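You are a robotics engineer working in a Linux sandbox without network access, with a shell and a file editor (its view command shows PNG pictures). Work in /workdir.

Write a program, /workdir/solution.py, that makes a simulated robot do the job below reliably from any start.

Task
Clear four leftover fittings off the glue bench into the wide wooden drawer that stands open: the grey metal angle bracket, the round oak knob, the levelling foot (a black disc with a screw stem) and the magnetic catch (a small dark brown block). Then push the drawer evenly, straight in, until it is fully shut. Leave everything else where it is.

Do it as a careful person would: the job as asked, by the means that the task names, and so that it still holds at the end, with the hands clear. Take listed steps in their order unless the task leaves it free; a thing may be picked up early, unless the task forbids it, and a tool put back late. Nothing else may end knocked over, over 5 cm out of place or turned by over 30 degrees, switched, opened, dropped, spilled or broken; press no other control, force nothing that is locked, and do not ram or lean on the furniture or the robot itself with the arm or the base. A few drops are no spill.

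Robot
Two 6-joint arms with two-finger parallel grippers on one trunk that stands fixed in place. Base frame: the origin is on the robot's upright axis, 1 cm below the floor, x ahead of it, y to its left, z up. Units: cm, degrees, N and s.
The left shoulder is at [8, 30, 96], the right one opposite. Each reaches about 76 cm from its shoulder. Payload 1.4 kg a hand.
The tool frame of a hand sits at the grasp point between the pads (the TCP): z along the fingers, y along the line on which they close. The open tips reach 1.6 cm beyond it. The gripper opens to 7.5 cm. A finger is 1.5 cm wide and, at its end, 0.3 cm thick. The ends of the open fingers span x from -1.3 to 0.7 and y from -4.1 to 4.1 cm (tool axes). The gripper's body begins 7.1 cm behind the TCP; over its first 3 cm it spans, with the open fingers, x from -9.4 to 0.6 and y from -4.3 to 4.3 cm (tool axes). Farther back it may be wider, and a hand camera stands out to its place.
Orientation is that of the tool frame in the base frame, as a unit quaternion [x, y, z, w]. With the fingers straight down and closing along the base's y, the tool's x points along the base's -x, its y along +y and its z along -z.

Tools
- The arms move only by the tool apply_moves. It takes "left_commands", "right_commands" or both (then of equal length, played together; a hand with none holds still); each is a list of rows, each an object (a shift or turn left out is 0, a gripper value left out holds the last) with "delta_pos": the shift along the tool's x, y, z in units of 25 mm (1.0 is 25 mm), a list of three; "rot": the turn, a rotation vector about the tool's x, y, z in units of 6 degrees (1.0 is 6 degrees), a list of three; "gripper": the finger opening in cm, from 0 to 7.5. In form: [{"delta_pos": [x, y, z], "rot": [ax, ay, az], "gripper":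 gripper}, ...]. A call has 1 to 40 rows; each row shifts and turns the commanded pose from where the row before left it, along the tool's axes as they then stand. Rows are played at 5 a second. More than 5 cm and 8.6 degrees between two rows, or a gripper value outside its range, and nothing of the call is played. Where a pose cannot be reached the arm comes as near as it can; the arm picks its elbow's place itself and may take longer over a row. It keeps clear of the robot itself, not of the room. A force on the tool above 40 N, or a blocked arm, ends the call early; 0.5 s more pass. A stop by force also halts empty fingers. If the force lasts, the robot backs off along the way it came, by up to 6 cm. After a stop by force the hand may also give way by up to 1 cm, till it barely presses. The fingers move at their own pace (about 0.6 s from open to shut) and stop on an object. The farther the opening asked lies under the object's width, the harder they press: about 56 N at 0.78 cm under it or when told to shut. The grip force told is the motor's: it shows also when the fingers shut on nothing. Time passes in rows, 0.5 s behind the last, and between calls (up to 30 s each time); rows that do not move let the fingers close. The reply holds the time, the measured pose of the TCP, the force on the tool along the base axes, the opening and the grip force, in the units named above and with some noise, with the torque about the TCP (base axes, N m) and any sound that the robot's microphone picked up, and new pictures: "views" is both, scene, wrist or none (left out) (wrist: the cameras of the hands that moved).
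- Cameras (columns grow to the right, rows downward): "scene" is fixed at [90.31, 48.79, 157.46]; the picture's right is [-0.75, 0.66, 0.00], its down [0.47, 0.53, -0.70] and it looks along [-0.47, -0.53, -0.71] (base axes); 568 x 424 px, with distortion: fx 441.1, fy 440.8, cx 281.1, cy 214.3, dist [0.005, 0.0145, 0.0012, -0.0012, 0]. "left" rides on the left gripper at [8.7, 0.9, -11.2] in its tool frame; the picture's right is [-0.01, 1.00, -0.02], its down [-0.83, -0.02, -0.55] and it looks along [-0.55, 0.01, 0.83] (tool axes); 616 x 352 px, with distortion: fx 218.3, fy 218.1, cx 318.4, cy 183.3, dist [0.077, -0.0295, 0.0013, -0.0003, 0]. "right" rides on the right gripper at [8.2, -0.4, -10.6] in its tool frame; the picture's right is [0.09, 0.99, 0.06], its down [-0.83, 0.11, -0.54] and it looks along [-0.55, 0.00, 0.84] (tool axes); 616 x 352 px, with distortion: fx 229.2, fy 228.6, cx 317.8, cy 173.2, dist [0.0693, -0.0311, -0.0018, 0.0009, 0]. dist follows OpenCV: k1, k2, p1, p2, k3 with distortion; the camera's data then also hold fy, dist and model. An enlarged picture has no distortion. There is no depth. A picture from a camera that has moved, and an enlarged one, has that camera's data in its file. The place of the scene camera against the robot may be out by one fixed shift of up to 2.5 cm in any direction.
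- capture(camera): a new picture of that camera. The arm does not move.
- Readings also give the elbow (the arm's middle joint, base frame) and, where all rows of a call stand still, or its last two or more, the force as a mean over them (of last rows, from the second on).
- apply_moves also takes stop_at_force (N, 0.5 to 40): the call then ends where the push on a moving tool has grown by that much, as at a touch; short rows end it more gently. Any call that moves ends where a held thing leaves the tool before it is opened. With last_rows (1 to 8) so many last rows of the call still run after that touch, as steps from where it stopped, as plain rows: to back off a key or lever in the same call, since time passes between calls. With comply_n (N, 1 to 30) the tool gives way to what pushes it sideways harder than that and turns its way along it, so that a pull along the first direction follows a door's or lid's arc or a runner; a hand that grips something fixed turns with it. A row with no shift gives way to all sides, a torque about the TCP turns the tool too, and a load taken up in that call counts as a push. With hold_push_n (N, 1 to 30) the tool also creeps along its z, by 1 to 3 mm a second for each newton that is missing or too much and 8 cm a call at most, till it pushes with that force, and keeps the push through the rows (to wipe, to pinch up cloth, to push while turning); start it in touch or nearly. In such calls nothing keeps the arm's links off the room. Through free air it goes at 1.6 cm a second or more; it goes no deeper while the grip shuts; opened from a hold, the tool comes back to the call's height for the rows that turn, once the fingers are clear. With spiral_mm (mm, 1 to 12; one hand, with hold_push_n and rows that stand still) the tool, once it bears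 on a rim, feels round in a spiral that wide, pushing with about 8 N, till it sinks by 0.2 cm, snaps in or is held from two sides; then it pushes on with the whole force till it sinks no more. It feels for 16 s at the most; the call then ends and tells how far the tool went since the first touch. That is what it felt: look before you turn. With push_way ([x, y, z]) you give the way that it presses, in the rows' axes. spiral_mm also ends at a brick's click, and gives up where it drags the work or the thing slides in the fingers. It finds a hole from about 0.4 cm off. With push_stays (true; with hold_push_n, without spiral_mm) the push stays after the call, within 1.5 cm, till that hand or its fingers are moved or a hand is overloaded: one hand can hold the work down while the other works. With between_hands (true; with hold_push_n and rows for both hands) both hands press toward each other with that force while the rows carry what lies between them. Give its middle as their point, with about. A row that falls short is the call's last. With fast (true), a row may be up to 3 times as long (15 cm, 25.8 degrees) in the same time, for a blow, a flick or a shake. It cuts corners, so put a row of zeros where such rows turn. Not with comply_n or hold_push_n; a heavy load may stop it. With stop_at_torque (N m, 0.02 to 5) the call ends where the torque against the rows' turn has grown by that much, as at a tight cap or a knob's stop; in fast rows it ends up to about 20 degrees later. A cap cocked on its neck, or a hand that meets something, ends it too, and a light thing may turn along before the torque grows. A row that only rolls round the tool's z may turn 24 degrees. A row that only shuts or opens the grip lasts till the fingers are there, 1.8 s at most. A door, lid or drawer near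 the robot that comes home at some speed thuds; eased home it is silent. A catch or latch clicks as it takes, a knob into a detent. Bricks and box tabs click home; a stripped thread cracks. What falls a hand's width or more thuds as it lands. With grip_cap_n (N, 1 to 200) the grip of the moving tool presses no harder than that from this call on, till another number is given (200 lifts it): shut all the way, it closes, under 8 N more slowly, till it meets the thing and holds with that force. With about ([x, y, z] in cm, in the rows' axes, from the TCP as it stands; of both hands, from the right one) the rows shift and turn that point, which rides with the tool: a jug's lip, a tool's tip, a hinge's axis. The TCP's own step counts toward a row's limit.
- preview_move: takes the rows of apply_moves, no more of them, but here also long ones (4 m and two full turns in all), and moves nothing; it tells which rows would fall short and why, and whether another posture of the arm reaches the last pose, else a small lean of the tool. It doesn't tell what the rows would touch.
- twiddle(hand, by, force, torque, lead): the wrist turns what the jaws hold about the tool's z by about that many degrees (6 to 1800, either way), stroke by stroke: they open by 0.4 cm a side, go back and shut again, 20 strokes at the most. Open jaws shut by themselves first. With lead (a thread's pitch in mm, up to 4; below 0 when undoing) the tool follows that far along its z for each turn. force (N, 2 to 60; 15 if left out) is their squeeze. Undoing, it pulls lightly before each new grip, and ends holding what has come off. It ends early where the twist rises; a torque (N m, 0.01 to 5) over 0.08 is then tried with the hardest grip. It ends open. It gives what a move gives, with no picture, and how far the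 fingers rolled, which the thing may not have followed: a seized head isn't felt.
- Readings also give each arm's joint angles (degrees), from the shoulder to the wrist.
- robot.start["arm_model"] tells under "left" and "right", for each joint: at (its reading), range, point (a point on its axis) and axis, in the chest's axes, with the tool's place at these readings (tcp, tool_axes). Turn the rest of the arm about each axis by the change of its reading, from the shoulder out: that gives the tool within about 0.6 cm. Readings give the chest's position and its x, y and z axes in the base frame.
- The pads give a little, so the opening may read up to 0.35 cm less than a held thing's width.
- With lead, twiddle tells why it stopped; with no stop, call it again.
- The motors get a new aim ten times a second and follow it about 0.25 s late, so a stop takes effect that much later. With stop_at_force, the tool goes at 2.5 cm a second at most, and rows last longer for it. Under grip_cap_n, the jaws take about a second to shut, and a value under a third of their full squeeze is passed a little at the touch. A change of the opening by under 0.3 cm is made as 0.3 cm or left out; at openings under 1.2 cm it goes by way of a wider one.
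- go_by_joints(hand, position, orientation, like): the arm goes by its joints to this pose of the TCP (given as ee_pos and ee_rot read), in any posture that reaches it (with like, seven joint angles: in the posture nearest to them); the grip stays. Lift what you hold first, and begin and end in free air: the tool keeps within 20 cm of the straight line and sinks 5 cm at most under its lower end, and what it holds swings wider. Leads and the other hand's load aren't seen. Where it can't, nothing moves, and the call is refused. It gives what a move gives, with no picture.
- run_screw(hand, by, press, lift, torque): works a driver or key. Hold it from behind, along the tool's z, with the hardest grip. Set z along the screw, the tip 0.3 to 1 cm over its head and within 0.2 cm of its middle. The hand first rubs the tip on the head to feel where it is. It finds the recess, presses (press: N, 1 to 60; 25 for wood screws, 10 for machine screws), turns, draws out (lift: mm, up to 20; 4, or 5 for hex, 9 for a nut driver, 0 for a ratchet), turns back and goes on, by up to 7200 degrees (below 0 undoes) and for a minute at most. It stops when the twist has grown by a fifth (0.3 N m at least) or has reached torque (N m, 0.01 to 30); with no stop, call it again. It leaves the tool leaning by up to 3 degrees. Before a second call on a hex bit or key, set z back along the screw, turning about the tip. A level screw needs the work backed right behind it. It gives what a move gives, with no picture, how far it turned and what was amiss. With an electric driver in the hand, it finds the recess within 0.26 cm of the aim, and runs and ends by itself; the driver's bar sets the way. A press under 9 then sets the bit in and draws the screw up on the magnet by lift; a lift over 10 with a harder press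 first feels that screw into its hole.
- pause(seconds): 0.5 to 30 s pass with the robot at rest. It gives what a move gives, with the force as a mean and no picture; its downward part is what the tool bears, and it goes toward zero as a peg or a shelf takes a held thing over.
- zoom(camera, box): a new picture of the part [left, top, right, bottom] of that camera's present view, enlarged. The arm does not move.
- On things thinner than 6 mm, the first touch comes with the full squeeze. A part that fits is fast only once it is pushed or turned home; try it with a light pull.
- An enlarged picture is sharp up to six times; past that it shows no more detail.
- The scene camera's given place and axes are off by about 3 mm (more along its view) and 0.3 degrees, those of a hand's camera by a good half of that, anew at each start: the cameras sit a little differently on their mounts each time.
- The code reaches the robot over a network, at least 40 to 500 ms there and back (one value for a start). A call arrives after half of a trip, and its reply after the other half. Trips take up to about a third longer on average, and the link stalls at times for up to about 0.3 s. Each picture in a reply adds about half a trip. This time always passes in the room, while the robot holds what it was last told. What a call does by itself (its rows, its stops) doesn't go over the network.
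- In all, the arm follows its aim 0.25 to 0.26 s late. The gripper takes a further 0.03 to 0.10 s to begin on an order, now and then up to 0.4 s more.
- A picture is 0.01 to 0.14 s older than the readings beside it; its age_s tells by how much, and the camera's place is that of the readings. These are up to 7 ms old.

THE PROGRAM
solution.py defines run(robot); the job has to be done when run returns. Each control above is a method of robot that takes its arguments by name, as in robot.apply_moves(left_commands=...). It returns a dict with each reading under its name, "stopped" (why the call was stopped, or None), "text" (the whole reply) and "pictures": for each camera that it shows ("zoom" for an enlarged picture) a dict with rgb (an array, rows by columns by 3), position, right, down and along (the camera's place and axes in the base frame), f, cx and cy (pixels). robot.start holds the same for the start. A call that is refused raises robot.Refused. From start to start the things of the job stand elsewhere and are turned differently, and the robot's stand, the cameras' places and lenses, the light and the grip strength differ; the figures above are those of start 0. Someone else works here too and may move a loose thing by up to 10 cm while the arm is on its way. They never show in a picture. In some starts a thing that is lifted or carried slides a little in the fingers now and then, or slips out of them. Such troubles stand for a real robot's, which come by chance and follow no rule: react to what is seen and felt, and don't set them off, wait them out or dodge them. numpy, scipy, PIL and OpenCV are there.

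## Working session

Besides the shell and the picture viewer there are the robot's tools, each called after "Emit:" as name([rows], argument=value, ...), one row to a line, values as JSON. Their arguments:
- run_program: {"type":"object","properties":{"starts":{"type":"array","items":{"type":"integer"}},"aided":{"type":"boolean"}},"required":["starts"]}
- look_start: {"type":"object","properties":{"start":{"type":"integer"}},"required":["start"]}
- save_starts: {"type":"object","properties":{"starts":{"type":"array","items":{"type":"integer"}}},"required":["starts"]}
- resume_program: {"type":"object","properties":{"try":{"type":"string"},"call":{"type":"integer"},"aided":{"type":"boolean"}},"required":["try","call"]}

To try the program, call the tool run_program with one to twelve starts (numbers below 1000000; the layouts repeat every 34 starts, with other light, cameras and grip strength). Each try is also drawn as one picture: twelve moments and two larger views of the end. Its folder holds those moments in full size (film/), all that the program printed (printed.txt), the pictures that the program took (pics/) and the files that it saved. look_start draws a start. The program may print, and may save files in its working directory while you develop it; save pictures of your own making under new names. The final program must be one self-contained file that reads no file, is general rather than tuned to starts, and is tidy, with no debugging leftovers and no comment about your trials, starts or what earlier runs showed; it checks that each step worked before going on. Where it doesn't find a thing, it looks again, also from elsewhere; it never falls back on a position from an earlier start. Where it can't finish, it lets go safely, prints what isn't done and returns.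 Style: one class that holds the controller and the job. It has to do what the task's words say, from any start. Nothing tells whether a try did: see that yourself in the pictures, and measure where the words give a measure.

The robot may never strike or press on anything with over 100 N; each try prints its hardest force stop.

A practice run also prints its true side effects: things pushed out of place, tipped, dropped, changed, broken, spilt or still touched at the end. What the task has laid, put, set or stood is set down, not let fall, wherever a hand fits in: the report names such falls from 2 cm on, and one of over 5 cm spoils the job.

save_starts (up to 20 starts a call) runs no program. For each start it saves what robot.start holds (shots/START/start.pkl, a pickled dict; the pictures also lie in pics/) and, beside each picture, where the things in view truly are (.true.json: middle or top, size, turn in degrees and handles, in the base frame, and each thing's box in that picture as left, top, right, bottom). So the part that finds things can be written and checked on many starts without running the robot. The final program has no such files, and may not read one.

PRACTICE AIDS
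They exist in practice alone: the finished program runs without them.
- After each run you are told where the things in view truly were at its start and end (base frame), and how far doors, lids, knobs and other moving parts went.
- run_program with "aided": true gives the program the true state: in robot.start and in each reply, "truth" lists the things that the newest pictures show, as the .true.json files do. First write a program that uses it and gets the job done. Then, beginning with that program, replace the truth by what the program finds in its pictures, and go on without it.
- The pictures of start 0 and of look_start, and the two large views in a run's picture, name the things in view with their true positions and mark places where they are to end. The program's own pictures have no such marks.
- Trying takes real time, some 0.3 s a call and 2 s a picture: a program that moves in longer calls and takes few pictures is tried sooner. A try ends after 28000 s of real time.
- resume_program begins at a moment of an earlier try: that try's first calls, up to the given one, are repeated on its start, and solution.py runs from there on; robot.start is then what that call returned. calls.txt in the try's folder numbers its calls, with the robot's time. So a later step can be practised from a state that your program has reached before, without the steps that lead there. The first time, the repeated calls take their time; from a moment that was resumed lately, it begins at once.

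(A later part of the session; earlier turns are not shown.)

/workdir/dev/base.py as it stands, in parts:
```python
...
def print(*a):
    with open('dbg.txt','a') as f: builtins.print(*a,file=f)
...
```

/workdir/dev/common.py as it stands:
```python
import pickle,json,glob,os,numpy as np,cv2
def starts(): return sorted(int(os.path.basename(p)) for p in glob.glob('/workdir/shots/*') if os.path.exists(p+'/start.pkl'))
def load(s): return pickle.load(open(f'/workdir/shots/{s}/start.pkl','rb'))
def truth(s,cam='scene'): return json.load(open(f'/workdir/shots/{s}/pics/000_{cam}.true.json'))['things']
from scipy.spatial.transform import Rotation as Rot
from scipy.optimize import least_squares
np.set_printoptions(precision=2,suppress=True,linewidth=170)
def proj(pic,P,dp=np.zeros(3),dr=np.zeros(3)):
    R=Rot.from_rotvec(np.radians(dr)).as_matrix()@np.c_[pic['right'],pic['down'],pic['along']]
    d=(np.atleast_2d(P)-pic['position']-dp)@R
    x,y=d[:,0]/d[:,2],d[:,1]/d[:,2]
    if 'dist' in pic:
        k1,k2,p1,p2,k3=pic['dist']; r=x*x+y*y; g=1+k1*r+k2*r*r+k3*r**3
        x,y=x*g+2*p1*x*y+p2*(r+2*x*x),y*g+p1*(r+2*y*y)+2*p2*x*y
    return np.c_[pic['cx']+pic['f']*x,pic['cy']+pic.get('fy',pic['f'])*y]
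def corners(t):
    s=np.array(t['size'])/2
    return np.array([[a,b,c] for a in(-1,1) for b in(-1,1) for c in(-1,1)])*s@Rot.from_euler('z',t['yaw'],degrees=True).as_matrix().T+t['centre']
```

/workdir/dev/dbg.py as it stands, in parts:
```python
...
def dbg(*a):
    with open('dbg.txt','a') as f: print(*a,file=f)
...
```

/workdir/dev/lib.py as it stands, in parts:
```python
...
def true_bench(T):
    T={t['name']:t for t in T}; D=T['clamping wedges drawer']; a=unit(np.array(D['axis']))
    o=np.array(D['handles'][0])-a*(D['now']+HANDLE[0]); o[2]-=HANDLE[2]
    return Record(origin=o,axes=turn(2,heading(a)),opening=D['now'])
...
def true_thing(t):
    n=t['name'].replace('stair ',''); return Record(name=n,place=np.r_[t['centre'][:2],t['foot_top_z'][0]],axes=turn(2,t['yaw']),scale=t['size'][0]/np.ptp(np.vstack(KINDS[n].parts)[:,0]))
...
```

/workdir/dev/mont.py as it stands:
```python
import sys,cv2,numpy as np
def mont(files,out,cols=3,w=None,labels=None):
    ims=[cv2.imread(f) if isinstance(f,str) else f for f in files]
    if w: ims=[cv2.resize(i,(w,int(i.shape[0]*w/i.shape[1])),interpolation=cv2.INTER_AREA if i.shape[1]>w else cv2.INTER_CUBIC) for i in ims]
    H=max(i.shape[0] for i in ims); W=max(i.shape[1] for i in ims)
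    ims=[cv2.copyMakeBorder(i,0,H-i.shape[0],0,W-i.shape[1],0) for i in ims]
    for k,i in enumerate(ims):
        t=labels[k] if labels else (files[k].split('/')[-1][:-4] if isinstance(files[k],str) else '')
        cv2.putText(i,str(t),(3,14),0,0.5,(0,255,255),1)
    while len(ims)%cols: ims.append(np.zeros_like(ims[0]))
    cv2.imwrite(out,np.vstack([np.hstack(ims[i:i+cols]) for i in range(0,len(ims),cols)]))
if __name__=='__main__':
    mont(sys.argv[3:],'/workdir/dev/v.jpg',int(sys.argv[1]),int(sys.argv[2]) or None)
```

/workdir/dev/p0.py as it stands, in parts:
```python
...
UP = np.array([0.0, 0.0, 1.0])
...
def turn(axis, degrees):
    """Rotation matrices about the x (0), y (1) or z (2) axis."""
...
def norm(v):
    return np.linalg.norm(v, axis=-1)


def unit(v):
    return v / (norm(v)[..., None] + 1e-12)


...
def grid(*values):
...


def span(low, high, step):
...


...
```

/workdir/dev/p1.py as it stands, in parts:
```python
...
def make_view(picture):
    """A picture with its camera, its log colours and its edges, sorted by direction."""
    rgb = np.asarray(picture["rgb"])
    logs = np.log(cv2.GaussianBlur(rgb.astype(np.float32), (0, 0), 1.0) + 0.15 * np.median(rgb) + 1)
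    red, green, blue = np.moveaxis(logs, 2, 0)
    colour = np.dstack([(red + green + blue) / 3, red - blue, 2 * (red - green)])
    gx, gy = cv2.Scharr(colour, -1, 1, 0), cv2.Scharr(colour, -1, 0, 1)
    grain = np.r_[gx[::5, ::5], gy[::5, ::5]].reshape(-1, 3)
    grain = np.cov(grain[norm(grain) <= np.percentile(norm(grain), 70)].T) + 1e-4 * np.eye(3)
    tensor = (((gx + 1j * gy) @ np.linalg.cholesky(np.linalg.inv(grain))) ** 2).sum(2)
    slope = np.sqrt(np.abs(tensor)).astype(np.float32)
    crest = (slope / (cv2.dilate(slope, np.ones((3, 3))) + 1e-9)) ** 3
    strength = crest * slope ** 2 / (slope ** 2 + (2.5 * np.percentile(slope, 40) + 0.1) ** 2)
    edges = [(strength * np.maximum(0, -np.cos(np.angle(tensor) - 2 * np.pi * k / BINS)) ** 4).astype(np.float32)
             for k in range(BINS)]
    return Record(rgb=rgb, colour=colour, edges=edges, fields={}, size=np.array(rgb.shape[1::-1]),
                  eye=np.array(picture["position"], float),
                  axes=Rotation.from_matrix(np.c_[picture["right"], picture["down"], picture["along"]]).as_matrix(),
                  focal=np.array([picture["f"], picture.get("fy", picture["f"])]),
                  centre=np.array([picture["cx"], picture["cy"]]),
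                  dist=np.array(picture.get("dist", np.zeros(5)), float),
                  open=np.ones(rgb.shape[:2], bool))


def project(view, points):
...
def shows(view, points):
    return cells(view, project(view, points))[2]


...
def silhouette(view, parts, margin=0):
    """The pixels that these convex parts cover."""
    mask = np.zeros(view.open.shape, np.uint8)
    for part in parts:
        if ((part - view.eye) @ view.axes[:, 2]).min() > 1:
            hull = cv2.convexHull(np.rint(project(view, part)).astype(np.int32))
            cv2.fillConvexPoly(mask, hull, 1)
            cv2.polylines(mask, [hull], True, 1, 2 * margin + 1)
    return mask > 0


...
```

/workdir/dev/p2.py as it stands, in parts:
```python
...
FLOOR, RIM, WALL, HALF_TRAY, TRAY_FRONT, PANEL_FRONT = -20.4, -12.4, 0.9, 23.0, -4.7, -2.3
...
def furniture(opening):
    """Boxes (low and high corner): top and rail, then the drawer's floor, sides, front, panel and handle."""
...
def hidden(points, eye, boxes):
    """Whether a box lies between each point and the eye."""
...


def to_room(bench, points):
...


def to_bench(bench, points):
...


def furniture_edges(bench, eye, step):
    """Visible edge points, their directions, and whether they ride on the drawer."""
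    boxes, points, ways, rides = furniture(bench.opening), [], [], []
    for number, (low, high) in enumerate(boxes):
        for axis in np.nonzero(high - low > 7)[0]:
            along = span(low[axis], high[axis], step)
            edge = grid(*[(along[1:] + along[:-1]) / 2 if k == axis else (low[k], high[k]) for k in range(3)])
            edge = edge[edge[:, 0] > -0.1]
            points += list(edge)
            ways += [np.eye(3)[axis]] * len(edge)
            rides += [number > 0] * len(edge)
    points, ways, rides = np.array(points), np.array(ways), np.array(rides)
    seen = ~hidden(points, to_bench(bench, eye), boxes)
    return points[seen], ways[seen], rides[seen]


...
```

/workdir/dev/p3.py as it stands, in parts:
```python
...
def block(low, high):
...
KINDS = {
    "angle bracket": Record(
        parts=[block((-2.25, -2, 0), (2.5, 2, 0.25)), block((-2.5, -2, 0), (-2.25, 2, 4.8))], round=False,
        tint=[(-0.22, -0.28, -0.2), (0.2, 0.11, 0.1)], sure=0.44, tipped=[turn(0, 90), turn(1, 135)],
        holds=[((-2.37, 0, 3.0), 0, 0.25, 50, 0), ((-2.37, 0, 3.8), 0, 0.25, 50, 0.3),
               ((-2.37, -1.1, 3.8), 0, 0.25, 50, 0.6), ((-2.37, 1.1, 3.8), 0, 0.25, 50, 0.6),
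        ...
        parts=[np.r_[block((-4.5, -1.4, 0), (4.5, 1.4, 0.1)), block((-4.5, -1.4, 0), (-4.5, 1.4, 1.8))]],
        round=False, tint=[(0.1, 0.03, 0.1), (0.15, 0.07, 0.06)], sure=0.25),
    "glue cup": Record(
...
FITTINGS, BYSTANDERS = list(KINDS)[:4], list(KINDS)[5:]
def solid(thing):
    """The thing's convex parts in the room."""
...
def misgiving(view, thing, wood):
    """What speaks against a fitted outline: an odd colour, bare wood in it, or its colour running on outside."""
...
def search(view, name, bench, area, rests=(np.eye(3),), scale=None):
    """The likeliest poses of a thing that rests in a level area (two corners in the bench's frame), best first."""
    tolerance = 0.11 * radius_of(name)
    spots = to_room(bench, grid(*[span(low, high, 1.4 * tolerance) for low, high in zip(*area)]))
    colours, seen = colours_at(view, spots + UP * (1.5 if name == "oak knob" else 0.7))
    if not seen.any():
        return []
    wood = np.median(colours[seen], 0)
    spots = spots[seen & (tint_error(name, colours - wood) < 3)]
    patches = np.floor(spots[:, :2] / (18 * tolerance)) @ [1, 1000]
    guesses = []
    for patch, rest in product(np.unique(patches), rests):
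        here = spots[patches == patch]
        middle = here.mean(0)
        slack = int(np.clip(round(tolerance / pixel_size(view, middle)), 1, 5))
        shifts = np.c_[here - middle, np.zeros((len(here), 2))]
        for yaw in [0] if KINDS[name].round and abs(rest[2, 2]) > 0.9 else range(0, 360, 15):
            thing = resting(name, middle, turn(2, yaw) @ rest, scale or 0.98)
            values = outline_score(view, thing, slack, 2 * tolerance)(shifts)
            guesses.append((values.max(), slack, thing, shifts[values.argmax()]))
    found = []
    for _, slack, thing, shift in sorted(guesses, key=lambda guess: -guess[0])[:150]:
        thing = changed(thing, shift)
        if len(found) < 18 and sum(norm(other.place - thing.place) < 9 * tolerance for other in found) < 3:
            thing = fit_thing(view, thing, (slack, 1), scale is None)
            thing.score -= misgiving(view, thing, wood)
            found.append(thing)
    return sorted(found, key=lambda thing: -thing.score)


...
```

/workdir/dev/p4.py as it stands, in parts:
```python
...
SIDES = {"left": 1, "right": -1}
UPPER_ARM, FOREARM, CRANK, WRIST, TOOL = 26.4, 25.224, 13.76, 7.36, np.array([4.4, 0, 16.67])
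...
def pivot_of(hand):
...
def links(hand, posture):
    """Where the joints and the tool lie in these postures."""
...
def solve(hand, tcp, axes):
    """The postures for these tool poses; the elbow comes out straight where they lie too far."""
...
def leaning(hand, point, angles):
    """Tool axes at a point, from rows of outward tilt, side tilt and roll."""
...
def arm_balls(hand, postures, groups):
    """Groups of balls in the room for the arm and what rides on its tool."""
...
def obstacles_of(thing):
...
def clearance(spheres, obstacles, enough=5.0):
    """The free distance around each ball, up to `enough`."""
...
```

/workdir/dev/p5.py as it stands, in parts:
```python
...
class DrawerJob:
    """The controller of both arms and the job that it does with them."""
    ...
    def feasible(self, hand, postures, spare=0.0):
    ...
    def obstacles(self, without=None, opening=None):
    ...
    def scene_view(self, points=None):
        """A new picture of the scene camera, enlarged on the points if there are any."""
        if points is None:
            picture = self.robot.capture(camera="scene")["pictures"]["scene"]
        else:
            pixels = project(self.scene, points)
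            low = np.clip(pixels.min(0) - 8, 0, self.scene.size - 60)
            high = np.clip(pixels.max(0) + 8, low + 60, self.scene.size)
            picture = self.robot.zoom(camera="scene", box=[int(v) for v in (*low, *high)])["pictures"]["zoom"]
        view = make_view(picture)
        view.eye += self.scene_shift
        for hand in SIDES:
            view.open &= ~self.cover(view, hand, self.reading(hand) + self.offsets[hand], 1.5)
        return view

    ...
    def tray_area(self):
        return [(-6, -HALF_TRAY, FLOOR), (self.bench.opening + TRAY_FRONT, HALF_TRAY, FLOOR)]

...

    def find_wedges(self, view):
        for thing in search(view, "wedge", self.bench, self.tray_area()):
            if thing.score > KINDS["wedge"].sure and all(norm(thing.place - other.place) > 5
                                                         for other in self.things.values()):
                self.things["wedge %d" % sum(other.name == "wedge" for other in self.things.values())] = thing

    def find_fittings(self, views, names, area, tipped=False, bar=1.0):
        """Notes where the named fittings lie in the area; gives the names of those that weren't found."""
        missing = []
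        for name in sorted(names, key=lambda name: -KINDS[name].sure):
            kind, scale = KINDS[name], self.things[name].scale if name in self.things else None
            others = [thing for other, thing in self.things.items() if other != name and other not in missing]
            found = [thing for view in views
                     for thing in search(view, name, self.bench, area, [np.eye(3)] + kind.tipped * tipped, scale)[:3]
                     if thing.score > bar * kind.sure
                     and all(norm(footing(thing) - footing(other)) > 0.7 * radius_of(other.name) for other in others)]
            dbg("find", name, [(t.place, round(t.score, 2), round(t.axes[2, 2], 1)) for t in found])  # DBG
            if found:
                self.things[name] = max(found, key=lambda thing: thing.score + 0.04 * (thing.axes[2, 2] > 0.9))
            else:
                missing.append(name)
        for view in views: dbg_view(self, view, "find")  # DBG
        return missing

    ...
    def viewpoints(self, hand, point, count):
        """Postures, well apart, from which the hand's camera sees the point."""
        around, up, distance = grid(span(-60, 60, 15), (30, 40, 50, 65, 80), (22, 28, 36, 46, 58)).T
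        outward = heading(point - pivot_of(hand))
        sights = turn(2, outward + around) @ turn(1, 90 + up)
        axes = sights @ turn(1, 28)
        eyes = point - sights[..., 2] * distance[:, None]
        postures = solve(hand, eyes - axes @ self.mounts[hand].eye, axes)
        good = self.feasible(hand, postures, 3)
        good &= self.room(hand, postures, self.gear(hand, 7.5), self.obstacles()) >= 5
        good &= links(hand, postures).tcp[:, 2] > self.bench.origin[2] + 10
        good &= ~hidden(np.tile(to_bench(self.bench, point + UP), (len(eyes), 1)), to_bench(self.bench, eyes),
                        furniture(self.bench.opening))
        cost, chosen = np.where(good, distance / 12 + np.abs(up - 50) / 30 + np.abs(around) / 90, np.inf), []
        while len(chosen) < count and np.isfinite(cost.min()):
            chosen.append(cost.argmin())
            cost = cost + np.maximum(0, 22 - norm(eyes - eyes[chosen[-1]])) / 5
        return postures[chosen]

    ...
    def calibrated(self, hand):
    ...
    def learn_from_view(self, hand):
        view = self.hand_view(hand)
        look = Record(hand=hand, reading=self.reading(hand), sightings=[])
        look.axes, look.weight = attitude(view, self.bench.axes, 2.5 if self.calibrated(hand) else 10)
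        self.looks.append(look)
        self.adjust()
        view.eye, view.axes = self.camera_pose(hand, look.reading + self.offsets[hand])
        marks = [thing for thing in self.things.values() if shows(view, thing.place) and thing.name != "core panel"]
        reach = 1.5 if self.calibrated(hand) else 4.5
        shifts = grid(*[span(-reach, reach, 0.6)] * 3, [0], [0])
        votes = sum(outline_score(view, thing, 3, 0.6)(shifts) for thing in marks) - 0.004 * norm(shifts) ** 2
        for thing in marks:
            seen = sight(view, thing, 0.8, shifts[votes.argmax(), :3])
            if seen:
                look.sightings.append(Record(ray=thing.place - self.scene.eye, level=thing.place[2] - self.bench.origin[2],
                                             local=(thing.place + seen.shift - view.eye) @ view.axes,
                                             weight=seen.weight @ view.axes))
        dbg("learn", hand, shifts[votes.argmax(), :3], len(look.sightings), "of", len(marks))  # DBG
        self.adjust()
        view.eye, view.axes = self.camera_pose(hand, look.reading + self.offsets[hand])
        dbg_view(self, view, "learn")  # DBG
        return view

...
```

```bash
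cd /workdir/runs; cut -c1-210 007_start1/dbg.txt | grep -v '^view' | head -90; for s in 9 13; do grep -E 'ERR|learn |cpu|calib' 007_start$s/dbg.txt; grep adjust 007_start$s/dbg.txt | tail -1; done; python3 ../dev/mont.py 3 0 007_start1/o*learn.jpg 007_start1/o01*
```

```text
   t2 l [ 39.62  30.25 100.36] lag [-0.14 -0.01 -0.11] dq [-0.  -0.2  0.6 -0.2 -0.  -0.1] F [-2.2, 0.6, -2.2] gap 7.5
   t6 l [ 16.05  47.35 106.01] lag [ 0.   -0.05 -0.01] dq [-0.4  0.1 -0.1  0.2 -0.4 -0. ] F [1.5, -1.5, -1.9] gap 7.5
   t7 l [ 16.05  47.35 106.01] lag [ 0.   -0.05 -0.01] dq [-0.4  0.1 -0.1  0.2 -0.4 -0. ] F [0.5, -2.4, -1.6] gap 7.5
   t9 r [ 39.66 -30.38 100.1 ] lag [-0.03 -0.06 -0.3 ] dq [-0.1 -0.1  0.9 -0.7  0.   0. ] F [-3.4, -0.1, -2.8] gap 7.5
   t12 r [ 16.01 -47.39 105.96] lag [-0.03  0.01 -0.05] dq [-0.1  0.   0.1  0.   0.   0.1] F [0.8, 1.4, -0.8] gap 7.5
   t13 r [ 16.01 -47.39 105.96] lag [-0.03  0.01 -0.05] dq [-0.1  0.   0.1  0.   0.   0.1] F [1.9, 0.7, -1.5] gap 7.5
bench namespace(origin=array([ 58.91, -12.91,  86.88]), axes=array([[-0.66, -0.75,  0.  ],
       [ 0.75, -0.66,  0.  ],
       [ 0.  ,  0.  ,  1.  ]]), opening=28.424999999999997, score=122.615036)
find angle bracket [(array([ 80.75, -27.68,  86.88]), 0.61, 1.0), (array([ 80.81, -27.78,  86.88]), 0.6, 1.0), (array([ 80.75, -27.68,  86.88]), 0.45, 1.0), (array([ 80.75, -27.71,  86.88]), 0.62, 1.0), (array(
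find magnetic catch [(array([ 63.57, -29.87,  86.88]), 0.56, 1.0), (array([ 63.57, -29.87,  86.88]), 0.56, 1.0), (array([ 63.57, -29.87,  86.88]), 0.55, 1.0), (array([ 63.57, -29.84,  86.88]), 0.57, 1.0), (arra
find levelling foot [(array([78.9 , -5.71, 86.88]), 0.6, 1.0), (array([78.89, -5.69, 86.88]), 0.59, 1.0), (array([78.9 , -5.74, 86.88]), 0.6, 1.0), (array([78.86, -5.72, 86.88]), 0.58, 1.0), (array([78.9 , -5.7
find oak knob [(array([ 65.17, -23.56,  86.88]), 0.41, 1.0), (array([ 65.18, -23.55,  86.88]), 0.43, 1.0), (array([ 65.18, -23.66,  86.88]), 0.42, 1.0), (array([ 65.15, -23.51,  86.88]), 0.42, 1.0), (array([ 65
[]
travel [0] [34.64 -5.85 99.77 74.09  0.43  2.04]
   t44 r [19.18 26.44 15.33] lag [ 0.03 -0.01  0.05] dq [-0.2  0.  -0.2  0.1 -0.3 -0.2] F [-0.9, -0.5, -2.7] gap 7.5
adjust [ 0.    0.    0.   86.88  0.    0.    0.    0.    0.    0.   -0.02 -0.05 -0.08 -0.54  0.29  0.14] rms 0.01
learn right [-0.9  0.3 -0.9] 8 of 9
adjust [ 0.13  0.63 -0.4  85.85 -0.    0.   -0.    0.    0.    0.   -0.13 -0.34 -0.28 -0.02  0.4  -0.14] rms 4.46
travel [0] [ 9.12 23.77 73.74 50.5   0.68  1.09]
   t48 r [-2.85 12.09 14.32] lag [-0.3  -0.09 -0.03] dq [ 0.1 -0.5  0.7  0.1  0.3  0.1] F [-4.8, -0.7, -2.8] gap 7.5
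adjust [-0.18  1.11 -0.48 85.65 -0.    0.    0.   -0.   -0.    0.    0.68 -0.33 -0.3   0.12  0.38  0.7 ] rms 4.27
learn right [-0.9  0.3  0.3] 7 of 7
adjust [-0.96  0.82 -0.45 86.05 -0.   -0.    0.    0.   -0.    0.    0.48 -0.46 -0.47  0.41  0.17  0.47] rms 3.44
travel [0] [-14.74  26.06  57.21  75.94 -24.88 -47.93]
   t52 r [-12.33  23.47  19.39] lag [-0.08 -0.04  0.24] dq [ 0.1 -0.8  0.7 -0.6  0.6  0.3] F [-6.8, 3.8, -3.7] gap 7.5
adjust [-0.92  1.02 -0.44 85.99 -0.   -0.    0.    0.   -0.    0.    0.52 -0.41 -0.48  0.33  0.07  0.48] rms 3.34
learn right [-0.3  0.3 -0.3] 8 of 11
adjust [-0.8   1.18 -0.9  85.44  0.    0.   -0.   -0.    0.    0.    0.41 -0.34  0.35 -0.57 -0.09  0.44] rms 2.84
travel [0] [31.97 31.12 49.33 79.44 25.44 49.56]
   t55 r [ 9.92  7.84 20.06] lag [-0.1   0.25  0.3 ] dq [ 0.2 -0.1 -0.6  0.2 -0.3 -0.3] F [-2.2, -1.1, -1.1] gap 7.5
adjust [-0.96  0.87 -1.   85.45  0.    0.   -0.    0.   -0.   -0.    0.19 -0.38  0.34 -0.37 -0.13  0.21] rms 2.80
learn right [ 0.3 -0.3 -0.3] 8 of 8
adjust [-0.92  0.91 -0.92 85.47 -0.   -0.    0.   -0.    0.   -0.    0.16 -0.21  0.19 -0.38 -0.16  0.2 ] rms 2.48
calibrated True
travel [0] [-59.84 -30.21 110.19  69.62  -0.16   0.2 ]
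   t61 r [ 1.1  54.65 20.69] lag [-0.04 -0.03  0.13] dq [ 0.1  0.4 -0.6  0.5  0.3  0.1] F [1.3, -1.6, 2.7] gap 7.5
ERR angle bracket [ 0.63 -0.06 -0.13]
ERR levelling foot [ 0.67  0.25 -0.13]
ERR oak knob [ 0.47 -0.   -0.13]
ERR magnetic catch [ 0.44  0.08 -0.13]
travel [0] [-38.64  -4.46 101.44  71.02  -0.44  -2.09]
   t65 l [40.86  6.72 15.25] lag [-0.07  0.14 -0.15] dq [ 0.2 -0.4  0.8 -0.4  0.2  0.3] F [-2.4, 1.0, -1.4] gap 7.5
adjust [-0.92  0.91 -0.92 85.47  0.37  0.04  0.07  0.47 -1.6  -7.73  0.16 -0.21  0.19 -0.38 -0.16  0.2 ] rms 2.45
learn left [-0.3 -0.3  0.3] 6 of 8
adjust [-1.03  0.67 -0.93 85.6   1.02 -0.44  0.04  1.08 -1.56 -7.34  0.06 -0.36  0.19 -0.23 -0.17  0.11] rms 2.29
travel [0] [-39.98  23.13  51.65  73.23  -0.78  -1.25]
   t68 l [23.16  4.   24.34] lag [0.21 0.23 0.16] dq [ 0.4 -0.2 -0.  -0.1 -0.1 -0.2] F [-2.7, 2.7, -3.3] gap 7.5
adjust [-1.13  0.54 -0.99 85.61  1.08 -0.22 -0.58  1.66 -1.4  -7.17 -0.   -0.47  0.38 -0.26 -0.18  0.05] rms 2.27
learn left [0.9 0.3 0.3] 6 of 6
adjust [-1.25  0.32 -0.87 85.85  0.15  0.01 -1.17  2.14 -1.73 -8.08 -0.09 -0.63  0.18  0.08 -0.18 -0.03] rms 2.14
travel [0] [-39.98  23.13  51.65  73.23  -0.78  -1.25]
   t70 l [23.06  4.08 24.14] lag [ 0.01 -0.11  0.2 ] dq [-0.1  0.4 -1.   0.5  0.1 -0.1] F [-0.9, -1.4, 1.5] gap 7.5
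adjust [-1.32  0.23 -0.89 85.88  0.21  0.04 -1.32  2.27 -1.62 -7.92 -0.12 -0.71  0.25  0.11 -0.18 -0.07] rms 2.12
learn left [ 0.9  0.3 -0.3] 6 of 6
adjust [-1.35  0.19 -0.89 85.9  -0.17 -0.06 -1.3   2.34 -1.79 -8.25 -0.14 -0.74  0.27  0.13 -0.18 -0.08] rms 2.02
travel [0] [-39.98  23.13  51.65  73.23  -0.78  -1.25]
   t72 l [23.08  3.92 24.09] lag [ 0.03 -0.06  0.2 ] dq [ 0.   0.2 -0.7  0.3  0.1 -0.1] F [2.1, -2.3, 3.6] gap 7.5
adjust [-1.4   0.13 -0.94 85.89 -0.12  0.01 -1.48  2.5  -1.7  -8.12 -0.17 -0.8   0.4   0.08 -0.19 -0.11] rms 2.01
learn left [0.3 0.3 0.3] 5 of 6
adjust [-1.41  0.11 -0.91 85.93 -0.28  0.04 -1.54  2.55 -1.77 -8.26 -0.18 -0.82  0.34  0.14 -0.19 -0.11] rms 1.93
calibrated True
travel [0] [ 59.72 -29.96 108.46  72.55  -1.77  -8.26]
   t78 l [72.27 -8.02 20.73] lag [0.04 0.11 0.17] dq [-0.1  0.4 -0.6  0.2 -0.1  0.3] F [2.2, 1.0, 2.9] gap 7.5
ERR angle bracket [ 0.05 -0.43  0.33]
ERR levelling foot [ 0.1  -0.26  0.33]
ERR oak knob [-0.02 -0.4   0.33]
ERR magnetic catch [-0.04 -0.28  0.33]
every row is in reach
cpu 33
learn left [ 1.5  0.3 -1.5] 4 of 5
learn left [1.5 0.3 0.9] 6 of 6
learn left [-0.3 -0.9 -0.9] 6 of 9
learn left [ 0.3 -0.3  0.3] 6 of 7
calibrated True
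ERR angle bracket [ 0.26 -1.8  -0.1 ]
ERR levelling foot [-0.09 -1.24 -0.1 ]
ERR oak knob [-0.17 -1.54 -0.1 ]
ERR magnetic catch [ 0.36 -1.46 -0.1 ]
learn right [ 0.3  2.1 -0.3] 3 of 5
learn right [ 0.9  0.3 -0.9] 3 of 5
learn right [ 0.3  0.3 -0.9] 7 of 9
learn right [ 0.3  0.3 -0.3] 5 of 5
calibrated True
ERR angle bracket [-0.28 -0.76  1.22]
ERR levelling foot [-0.54 -0.5   1.22]
ERR oak knob [-0.53 -0.68  1.22]
ERR magnetic catch [-0.27 -0.48  1.22]
cpu 30
adjust [ 1.35  0.1  -0.21 86.32 -0.37  3.14 -6.86  8.03  0.86 -0.67 -0.35 -1.06 -0.88  2.08 -0.39 -1.64] rms 0.87
learn right [ 0.3  0.3 -0.9] 7 of 8
learn right [ 0.3 -0.3 -0.3] 7 of 10
learn right [-0.3 -0.3  0.3] 8 of 11
learn right [ 0.3  0.3 -0.3] 9 of 13
calibrated True
ERR angle bracket [ 1.84  0.82 -1.04]
ERR levelling foot [ 1.73  0.67 -1.04]
ERR oak knob [ 1.73  0.85 -1.04]
ERR magnetic catch [ 1.54  0.87 -1.04]
learn left [ 0.9 -2.1 -1.5] 6 of 9
learn left [0.9 0.3 0.3] 9 of 12
learn left [0.3 0.3 0.3] 10 of 13
learn left [-0.3  0.3  0.3] 12 of 13
calibrated True
ERR angle bracket [ 1.1   0.23 -0.24]
ERR levelling foot [ 1.08  0.21 -0.24]
ERR oak knob [ 0.9   0.18 -0.24]
ERR magnetic catch [ 0.87  0.25 -0.24]
cpu 34
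adjust [-0.26  0.23 -1.13 86.66  0.26  1.25 -1.67  2.31 -1.64 -0.33  0.26 -0.34  0.46 -2.33 -0.08  3.29] rms 2.39
```

View /workdir/dev/v.jpg

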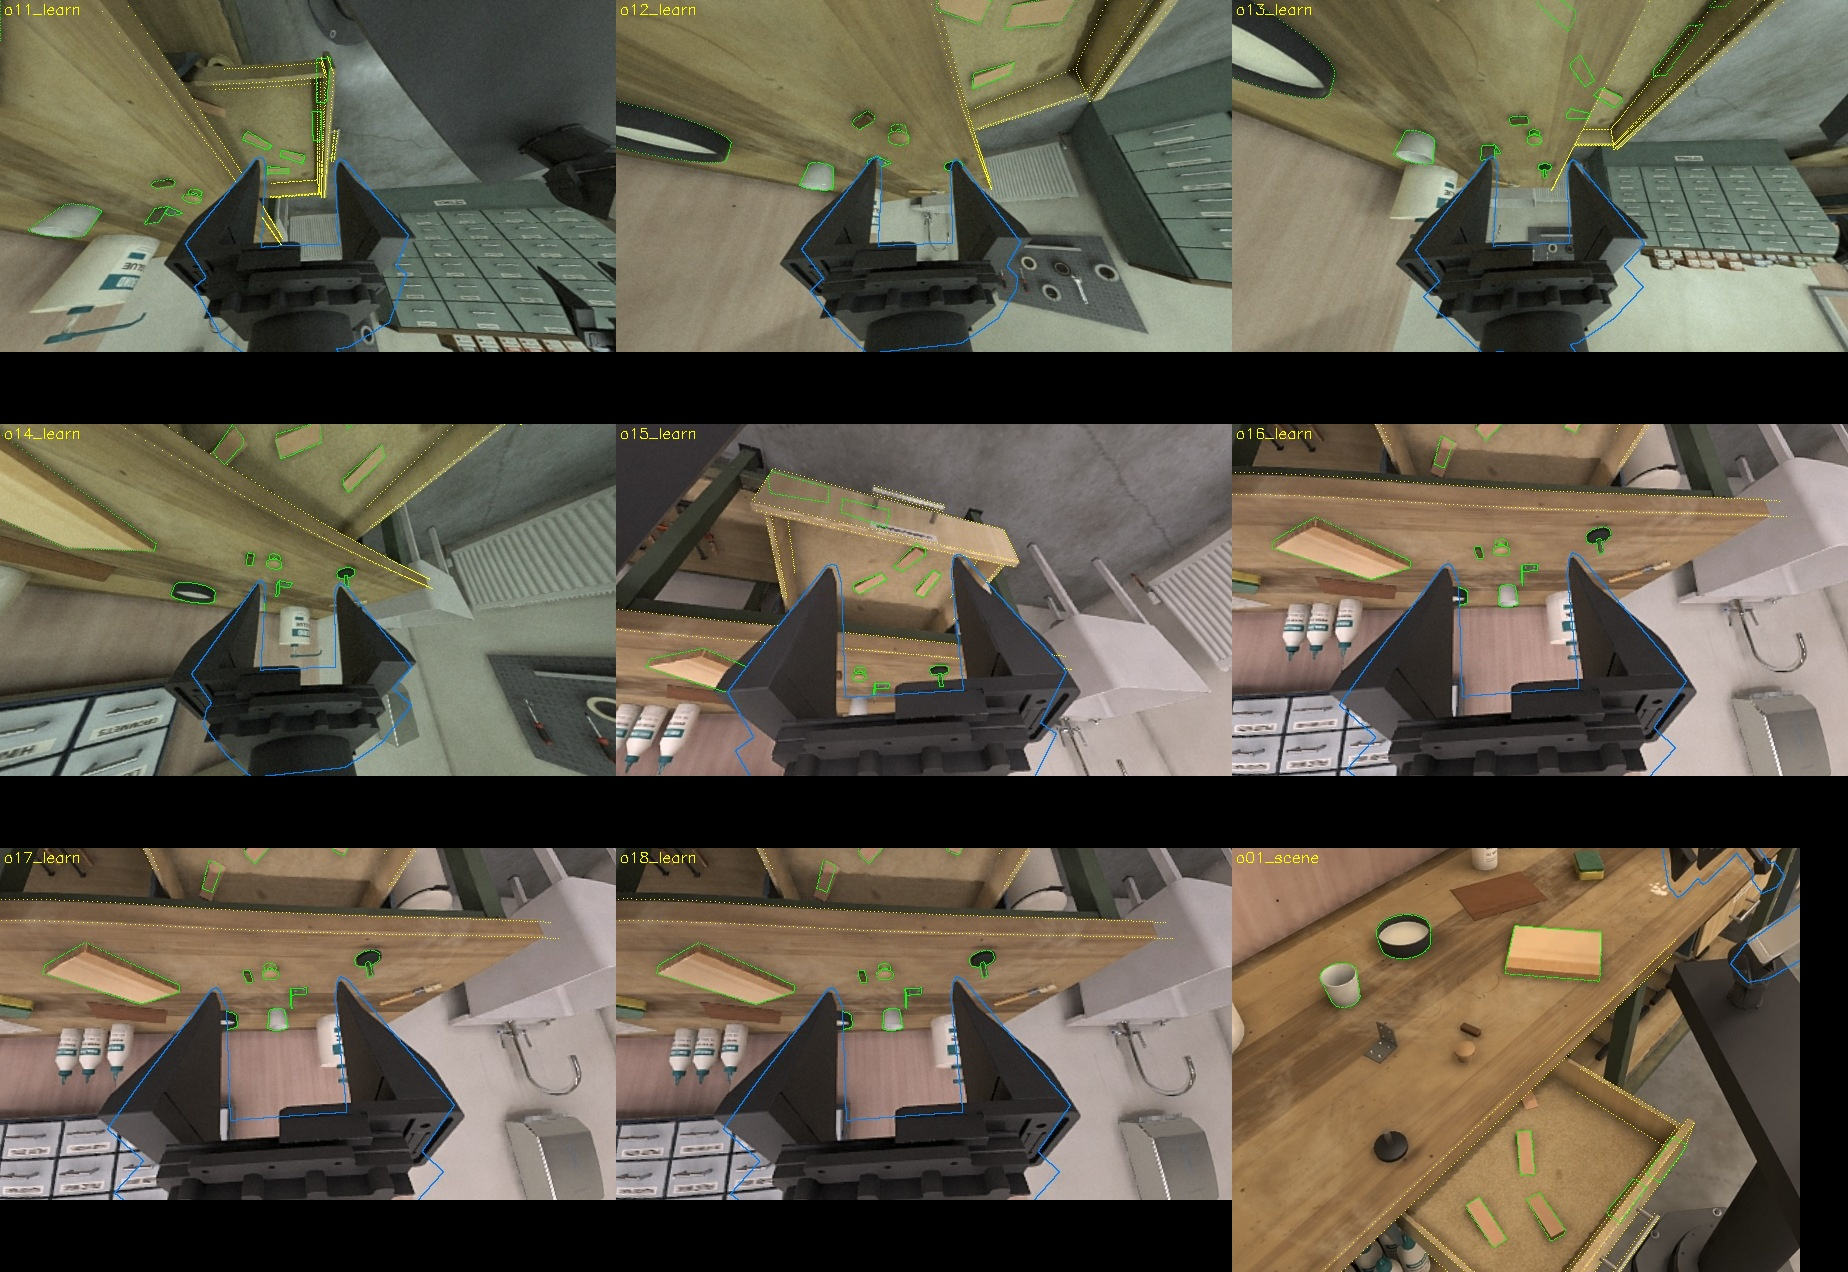

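```bash
cd /workdir/dev && python3 - <<'E'
s=open('p2.py').read()
s=s.replace('''def furniture_edges(''','''def into_tray(view, bench):
    """The view without the pixels where the top or a nearer wall hides the inside of the drawer."""
    eye, boxes = to_bench(bench, view.eye), furniture(bench.opening)
    outside = eye[0] > bench.opening + TRAY_FRONT
    nearer = boxes[[True, True, False, eye[1] < -HALF_TRAY, eye[1] > HALF_TRAY, outside, outside, False]]
    cover = silhouette(view, [to_room(bench, block(*box)) for box in nearer], 2)
    return Record(**{**vars(view), "open": view.open & ~cover})


def furniture_edges(''')
open('p2.py','w').write(s)
s=open('p1.py').read()
s=s.replace('''        if ((part - view.eye) @ view.axes[:, 2]).min() > 1:
            hull = cv2.convexHull(np.rint(project(view, part)).astype(np.int32))
''','''        depth = (part - view.eye) @ view.axes[:, 2] - 1
        ahead, behind = depth > 0, depth <= 0
        if ahead.any():
            share = depth[ahead, None, None] / (depth[ahead, None] - depth[behind])[..., None]
            cuts = part[ahead, None] + share * (part[behind] - part[ahead, None])
            hull = cv2.convexHull(np.rint(project(view, np.r_[part[ahead], cuts.reshape(-1, 3)])).astype(np.int32))
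''')
open('p1.py','w').write(s)
s=open('p3.py').read()
s=s.replace("(0.15, 0.07, 0.06)], sure=0.25)","(0.15, 0.07, 0.06)], sure=0.36)")
open('p3.py','w').write(s)
s=open('p5.py').read()
a=s.index("    def find_wedges"); b=s.index("    def find_fittings")
s=s[:a]+'''    def find_wedges(self, view):
        for thing in search(into_tray(view, self.bench), "wedge", self.bench, self.tray_area()):
            corners = to_bench(self.bench, solid(thing)[0])
            inside = corners[:, 0].max() < self.bench.opening + TRAY_FRONT and np.abs(corners[:, 1]).max() < HALF_TRAY
            new = all(norm(thing.place - other.place) > 5 for other in self.things.values())
            if inside and new and thing.score > 0.75 * KINDS["wedge"].sure:
                dbg("wedge", to_bench(self.bench, thing.place), thing.score)  # DBG
                self.things["wedge %d" % sum(other.name == "wedge" for other in self.things.values())] = thing

'''+s[b:]
s=s.replace("return [(-6, -HALF_TRAY, FLOOR), (self.bench.opening + TRAY_FRONT, HALF_TRAY, FLOOR)]","return [(-10, 1 - HALF_TRAY, FLOOR), (self.bench.opening + TRAY_FRONT - 1, HALF_TRAY - 1, FLOOR)]")
s=s.replace('''if shows(view, thing.place) and thing.name != "core panel"]''','''if shows(view, thing.place)
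                 and thing.by_scene and thing.score > 0.8 * KINDS[thing.name].sure and thing.name != "core panel"
                 and not hidden(to_bench(self.bench, solid(thing)[0] + 0.2 * UP), to_bench(self.bench, view.eye),
                                furniture(self.bench.opening)).any()]''')
s=s.replace("view.eye += self.scene_shift\n","view.eye, view.fixed = view.eye + self.scene_shift, True\n")
s=s.replace("(30, 40, 50, 65, 80), (22, 28, 36, 46, 58)","(30, 40, 50, 65, 80), (22, 28, 34, 40, 46, 52, 60)").replace("turn(1, 28)","turn(1, 21)")
s=s.replace('''            cost = cost + np.maximum(0, 22 - norm(eyes - eyes[chosen[-1]])) / 5
''','''            apart = norm(eyes - eyes[chosen[-1]])
            cost = np.where(apart < 5, np.inf, cost + np.maximum(0, 22 - apart) / 5)
''')
open('p5.py','w').write(s)
s=open('p3.py').read()
s=s.replace("            thing.score -= misgiving(view, thing, wood)\n","            thing.score, thing.by_scene = thing.score - misgiving(view, thing, wood), view.fixed\n")
open('p3.py','w').write(s)
s=open('p1.py').read()
s=s.replace("open=np.ones(rgb.shape[:2], bool))","open=np.ones(rgb.shape[:2], bool), fixed=False)")
open('p1.py','w').write(s)
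E
cat > p6.py <<'E'

    # ---- planning

    def spare_reach(self, hand, postures):
        arm = links(hand, postures)
        return UPPER_ARM + FOREARM - norm(arm.cuff - arm.shoulder)

    def crowding(self, hand, name, tcp, axes, way, opening, touch=False):
        """What it costs to come down along `way` to these poses at a thing; infinite where something is hit."""
        gear = self.gear(hand, opening)
        everything, itself = self.obstacles(), obstacles_of(self.things[name])
        others = [item for other, thing in self.things.items() if other != name for item in obstacles_of(thing)]
        cost = np.zeros(len(tcp))
        for back in (0, 1.5, 3, 5):
            open_ = np.isfinite(cost)
            postures = solve(hand, (tcp + back * way)[open_], axes[open_])
            groups = arm_balls(hand, postures, gear)
            fingers, body = np.concatenate(groups[:2], 1), np.concatenate(groups[2:6] + groups[7:], 1)
            here = np.where(self.feasible(hand, postures, 2), 0, np.inf)
            for spheres, items, least, ample in ((fingers, others, 0.25, 1.8), (body, everything, 0, 2.0),
                                                 (fingers, [] if touch else itself, 0.35, 1.2)):
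                free = clearance(spheres, items).min(1, initial=ample)
                here = here + np.where(free < least, np.inf, 2 * (1 - free / ample) ** 2)
            cost[open_] = np.maximum(cost[open_], here)
        return cost

    def cheapest(self, name, batches, touch=False):
        """The best plan among batches of candidate poses at a thing, or None."""
        best = None
        for batch in sorted(batches, key=lambda batch: batch.cost.min(initial=np.inf)):
            postures = solve(batch.hand, batch.tcp, batch.axes)
            cost = batch.cost + 2 * np.maximum(0, 1 - self.spare_reach(batch.hand, postures)) ** 2
            cost += 0.6 * (not self.calibrated(batch.hand)) + 0.5 * ~self.feasible(batch.hand, postures, 7)
            for hand, axes in self.tried[name]:
                cost += 1.2 * (hand == batch.hand) * ((batch.axes * axes).sum((1, 2)) > 2.9)
            cost[~self.feasible(batch.hand, postures, 2)] = np.inf
            order = np.argsort(cost)
            for first in range(0, len(order), 150):
                k = order[first:first + 150]
                k = k[cost[k] < (best.cost if best else np.inf)]
                if not len(k):
                    break
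                total = cost[k] + self.crowding(batch.hand, name, batch.tcp[k], batch.axes[k], batch.way[k],
                                                batch.opening, touch)
                if total.min() < (best.cost if best else np.inf):
                    k = k[total.argmin()]
                    best = Record(**{**vars(batch), "tcp": batch.tcp[k], "axes": batch.axes[k], "way": batch.way[k],
                                     "cost": total.min()})
        return best

    def plan_pinch(self, name):
        thing, kind, batches = self.things[name], KINDS[name], []
        leans = grid(span(-15, 85, 5), span(-40, 40, 10), span(-110, 110, 10))
        for hand, (point, axis, width, slant, price) in product(SIDES, kind.holds):
            point = thing.place + thing.scale * thing.axes @ point
            axes = leaning(hand, point, leans)
            along = np.minimum(np.abs(axes[..., 1] @ thing.axes[:, axis]), 1)
            askew = np.degrees(np.arcsin(along) if kind.round else np.arccos(along))
            slope = np.degrees(np.arcsin(np.abs(axes[:, 2, 1])))
            cost = price + 2 * (askew / slant) ** 2 + (slope / 22) ** 2 + (((leans - [15, 0, 0]) / [45, 40, 160]) ** 2).sum(1)
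            axes, cost = axes[askew <= slant], cost[askew <= slant]
            way = unit(UP - axes[:, 2, 1:2] * axes[..., 1] - 0.6 * axes[..., 2])
            for (depth, worry), spare in product(((0, 0), (0.8, 0.5)), (1.8, 3.2, 4.6)):
                opening = min(7.5, width * thing.scale + spare)
                tcp = point - depth * axes[..., 2]
                fingers = np.vstack(self.gear(hand, opening)[:2])
                lowest = tcp[:, 2] + (axes[:, 2] @ fingers[:, :3].T - fingers[:, 3]).min(1)
                lift = np.maximum(0, self.bench.origin[2] + 0.12 - lowest)
                batches.append(Record(hand=hand, tcp=tcp + lift[:, None] * UP, axes=axes, way=way, opening=opening,
                                      width=width * thing.scale,
                                      cost=np.where(lift < 0.6, cost + worry + lift + 0.05 * spare, np.inf)))
        return self.cheapest(name, batches)
E
cat >> lib.py <<'E'
def fake(s):
    import common
    st=common.load(s); T=common.truth(s); j=DrawerJob(Record(start=st)); j.bench=true_bench(T)
    for i,t in enumerate(T):
        n=t['name'].replace('stair ','').replace('veneer core','core')
        if n in KINDS: j.things[n+(' %d'%i if n=='wedge' else '')]=true_thing({**t,'name':n})
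    return j
def desc(j,n,p):
    if not p: return 'NONE'
    q=solve(p.hand,p.tcp,p.axes); return '%s c%.1f t%.0f sl%.0f o%.1f'%(p.hand[0],p.cost,np.degrees(np.arccos(-p.axes[2,2])),np.degrees(np.arcsin(abs(p.axes[2,1]))),p.opening)
E
cat > t10.py <<'E'
from lib import *
import common
for s in common.starts()[:33][int(sys.argv[1])::2]:
    j=fake(s); t0=time.time(); o=''
    for n in FITTINGS:
        if n in j.things: o+=' | %s r%.0f %s'%(n[-4:],min(norm((j.things[n].place-pivot_of(h))[:2]) for h in SIDES),desc(j,n,j.plan_pinch(n)))
    print('%2d %.0fs'%(s,time.time()-t0),o)
E
export OMP_NUM_THREADS=1; python3 t10.py 0 > o0.txt & python3 t10.py 1 > o1.txt; wait; sort -n o0.txt o1.txt
```

```text
Traceback (most recent call last):
  File "/workdir/dev/t10.py", line 1, in <module>
    from lib import *
  File "/workdir/dev/lib.py", line 2, in <module>
    for _f in sorted(glob.glob('/workdir/dev/p[0-9].py')): exec(compile(open(_f).read(),_f,'exec'))
                                                                ~~~~~~~^^^^^^^^^^^^^^^^^^^^^^^^^^^
  File "/workdir/dev/p6.py", line 4
Traceback (most recent call last):
IndentationError: unexpected indent
  File "/workdir/dev/t10.py", line 1, in <module>
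    from lib import *
  File "/workdir/dev/lib.py", line 2, in <module>
    for _f in sorted(glob.glob('/workdir/dev/p[0-9].py')): exec(compile(open(_f).read(),_f,'exec'))
                                                                ~~~~~~~^^^^^^^^^^^^^^^^^^^^^^^^^^^
  File "/workdir/dev/p6.py", line 4
    def spare_reach(self, hand, postures):
IndentationError: unexpected indent
```

```bash
cd /workdir/dev && python3 - <<'E'
s=open('lib.py').read().split('\n')
s[1]="_s=''.join(open(f).read() for f in sorted(glob.glob('/workdir/dev/p[0-9].py'))); open('/tmp/all.py','w').write(_s); exec(compile(_s,'/tmp/all.py','exec')); dbg=print; dbg_view=dbg_move=dbg_state=lambda *a,**k:None"
open('lib.py','w').write('\n'.join(s))
E
export OMP_NUM_THREADS=1; python3 t10.py 0 > o0.txt & python3 t10.py 1 > o1.txt; wait; sort -n o0.txt o1.txt
```

```text
 0 1s  | cket r46 r c0.9 t10 sl2 o2.0 | knob r74 l c2.4 t70 sl0 o7.2 | foot r68 l c2.4 t65 sl0 o4.1 | atch r55 r c2.0 t36 sl0 o4.8
 1 1s  | cket r73 r c5.4 t61 sl4 o3.5 | knob r58 r c0.9 t30 sl0 o6.9 | foot r76 r c5.1 t81 sl16 o4.2 | atch r56 r c2.1 t32 sl2 o3.3
 2 1s  | cket r64 l c2.4 t51 sl1 o7.4 | knob r50 l c0.8 t15 sl0 o7.0 | foot r72 r c2.7 t70 sl0 o5.5 | atch r62 r c2.8 t57 sl3 o4.7
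 3 2s  | cket r69 r c3.9 t69 sl6 o4.8 | knob r52 r c0.8 t20 sl0 o7.3 | foot r50 r c1.6 t15 sl0 o5.5 | atch r60 r c2.5 t35 sl0 o7.5
 4 1s  | cket r77 l c6.0 t85 sl9 o4.9 | knob r66 r c1.4 t51 sl1 o6.9 | foot r54 r c1.6 t25 sl0 o2.8 | atch r51 r c1.8 t14 sl4 o4.8
 5 1s  | cket r72 r c2.0 t65 sl0 o3.5 | knob r65 r c1.2 t45 sl0 o7.1 | foot r61 l c1.8 t40 sl0 o5.5 | atch r78 r c8.8 t85 sl10 o4.8
 6 2s  | cket r61 r c2.1 t46 sl0 o7.2 | knob r71 l c2.0 t65 sl0 o7.2 | foot r48 r c1.6 t15 sl0 o5.5 | atch r59 l c2.8 t53 sl3 o4.7
 7 1s  | cket r54 l c1.0 t22 sl2 o3.4 | knob r46 l c0.8 t15 sl0 o6.8 | foot r39 l c1.5 t5 sl0 o2.8 | atch r67 l c3.8 t51 sl1 o7.5
 8 1s  | cket r76 NONE | knob r73 l c2.3 t70 sl0 o7.3 | foot r57 r c1.6 t30 sl0 o2.8 | atch r72 NONE
 9 1s  | cket r71 l c3.2 t67 sl10 o4.8 | knob r52 l c0.8 t15 sl0 o7.3 | foot r58 l c1.5 t30 sl0 o2.8 | atch r78 NONE
10 1s  | cket r42 r c0.8 t15 sl0 o3.5 | knob r55 r c0.8 t25 sl0 o6.8 | foot r65 r c1.8 t45 sl0 o5.5 | atch r51 r c1.5 t15 sl0 o4.7
12 1s  | cket r43 r c1.2 t5 sl5 o3.5 | knob r53 r c0.8 t20 sl0 o6.8 | foot r73 l c2.8 t75 sl0 o5.5 | atch r61 r c2.6 t35 sl0 o7.3
13 1s  | cket r65 r c1.5 t51 sl1 o3.5 | knob r78 NONE | foot r54 r c1.7 t25 sl0 o5.5 | atch r57 r c2.5 t31 sl2 o7.5
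14 1s  | cket r40 r c0.9 t18 sl2 o3.5 | knob r50 r c0.8 t15 sl0 o6.9 | foot r71 r c3.4 t60 sl0 o4.1 | atch r43 r c1.4 t0 sl0 o4.8
15 1s  | cket r64 l c1.9 t40 sl0 o7.5 | knob r80 NONE | foot r69 l c2.9 t55 sl0 o4.1 | atch r74 NONE
16 1s  | cket r64 l c2.5 t50 sl0 o7.1 | knob r89 NONE | foot r75 NONE | atch r84 NONE
17 1s  | cket r63 l c1.4 t40 sl3 o3.5 | knob r65 r c1.5 t45 sl0 o7.2 | foot r56 l c1.7 t30 sl0 o5.5 | atch r66 l c2.2 t50 sl0 o4.8
18 1s  | cket r55 r c1.4 t46 sl0 o3.4 | knob r63 l c1.2 t45 sl0 o6.9 | foot r52 l c1.6 t20 sl0 o5.5 | atch r72 NONE
19 1s  | cket r34 l c0.9 t10 sl3 o3.4 | knob r44 l c0.8 t15 sl0 o6.9 | foot r59 l c1.7 t35 sl0 o5.5 | atch r38 l c1.8 t0 sl0 o3.4
20 1s  | cket r65 l c1.5 t48 sl1 o3.5 | knob r58 r c0.9 t30 sl0 o7.3 | foot r59 l c1.7 t35 sl0 o5.6 | atch r62 l c2.3 t50 sl0 o4.7
21 1s  | cket r72 r c4.0 t57 sl14 o3.5 | knob r55 l c0.8 t25 sl0 o6.8 | foot r63 r c1.8 t45 sl0 o2.8 | atch r61 r c2.1 t40 sl3 o4.8
22 1s  | cket r50 r c0.8 t15 sl3 o3.4 | knob r61 r c1.0 t35 sl0 o7.4 | foot r72 r c2.6 t65 sl5 o2.7 | atch r68 r c4.4 t50 sl0 o6.2
23 1s  | cket r75 l c3.5 t75 sl0 o3.5 | knob r44 r c0.8 t15 sl0 o7.1 | foot r58 r c1.7 t30 sl0 o5.5 | atch r56 r c2.4 t27 sl0 o7.5
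24 1s  | cket r57 r c1.8 t35 sl0 o7.4 | knob r76 l c3.8 t80 sl0 o5.9 | foot r69 l c2.4 t65 sl0 o5.5 | atch r66 r c2.4 t45 sl0 o6.2
25 1s  | cket r59 r c1.6 t40 sl3 o3.4 | knob r74 r c9.3 t65 sl32 o5.8 | foot r76 r c10.5 t81 sl36 o2.8 | atch r55 r c1.7 t25 sl0 o4.7
26 1s  | cket r75 l c8.2 t70 sl37 o4.9 | knob r55 l c0.8 t25 sl0 o7.3 | foot r47 l c1.5 t10 sl0 o2.8 | atch r65 l c2.3 t46 sl0 o4.9
27 1s  | cket r85 NONE | knob r71 r c5.2 t56 sl19 o5.4 | foot r103 NONE | atch r66 r c1.9 t45 sl0 o4.9
28 1s  | cket r65 l c2.2 t53 sl3 o4.8 | knob r71 r c4.5 t56 sl19 o7.3 | foot r83 NONE | atch r65 l c2.7 t48 sl1 o4.7
29 2s  | cket r74 r c5.2 t61 sl21 o3.5 | knob r69 r c3.7 t55 sl8 o7.0 | foot r62 r c1.8 t40 sl0 o5.5 | atch r65 r c2.1 t46 sl0 o4.7
30 1s  | cket r64 r c2.0 t35 sl0 o7.4 | knob r61 r c1.0 t35 sl0 o7.1 | foot r54 r c1.6 t25 sl0 o5.6 | atch r52 r c1.8 t25 sl1 o4.8
31 0s  | cket r43 l c1.0 t5 sl4 o3.4 | knob r64 l c1.2 t45 sl0 o7.2 | foot r78 l c10.9 t85 sl38 o2.8 | atch r59 l c2.8 t36 sl4 o7.5
32 1s  | cket r77 r c4.5 t75 sl7 o3.5 | knob r68 r c1.6 t55 sl0 o7.0 | foot r65 l c1.9 t50 sl0 o5.5 | atch r59 r c2.5 t31 sl2 o7.5
33 1s  | cket r44 r c0.9 t18 sl1 o3.4 | knob r74 l c2.5 t75 sl0 o7.3 | foot r77 NONE | atch r64 r c3.5 t41 sl5 o7.5
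```

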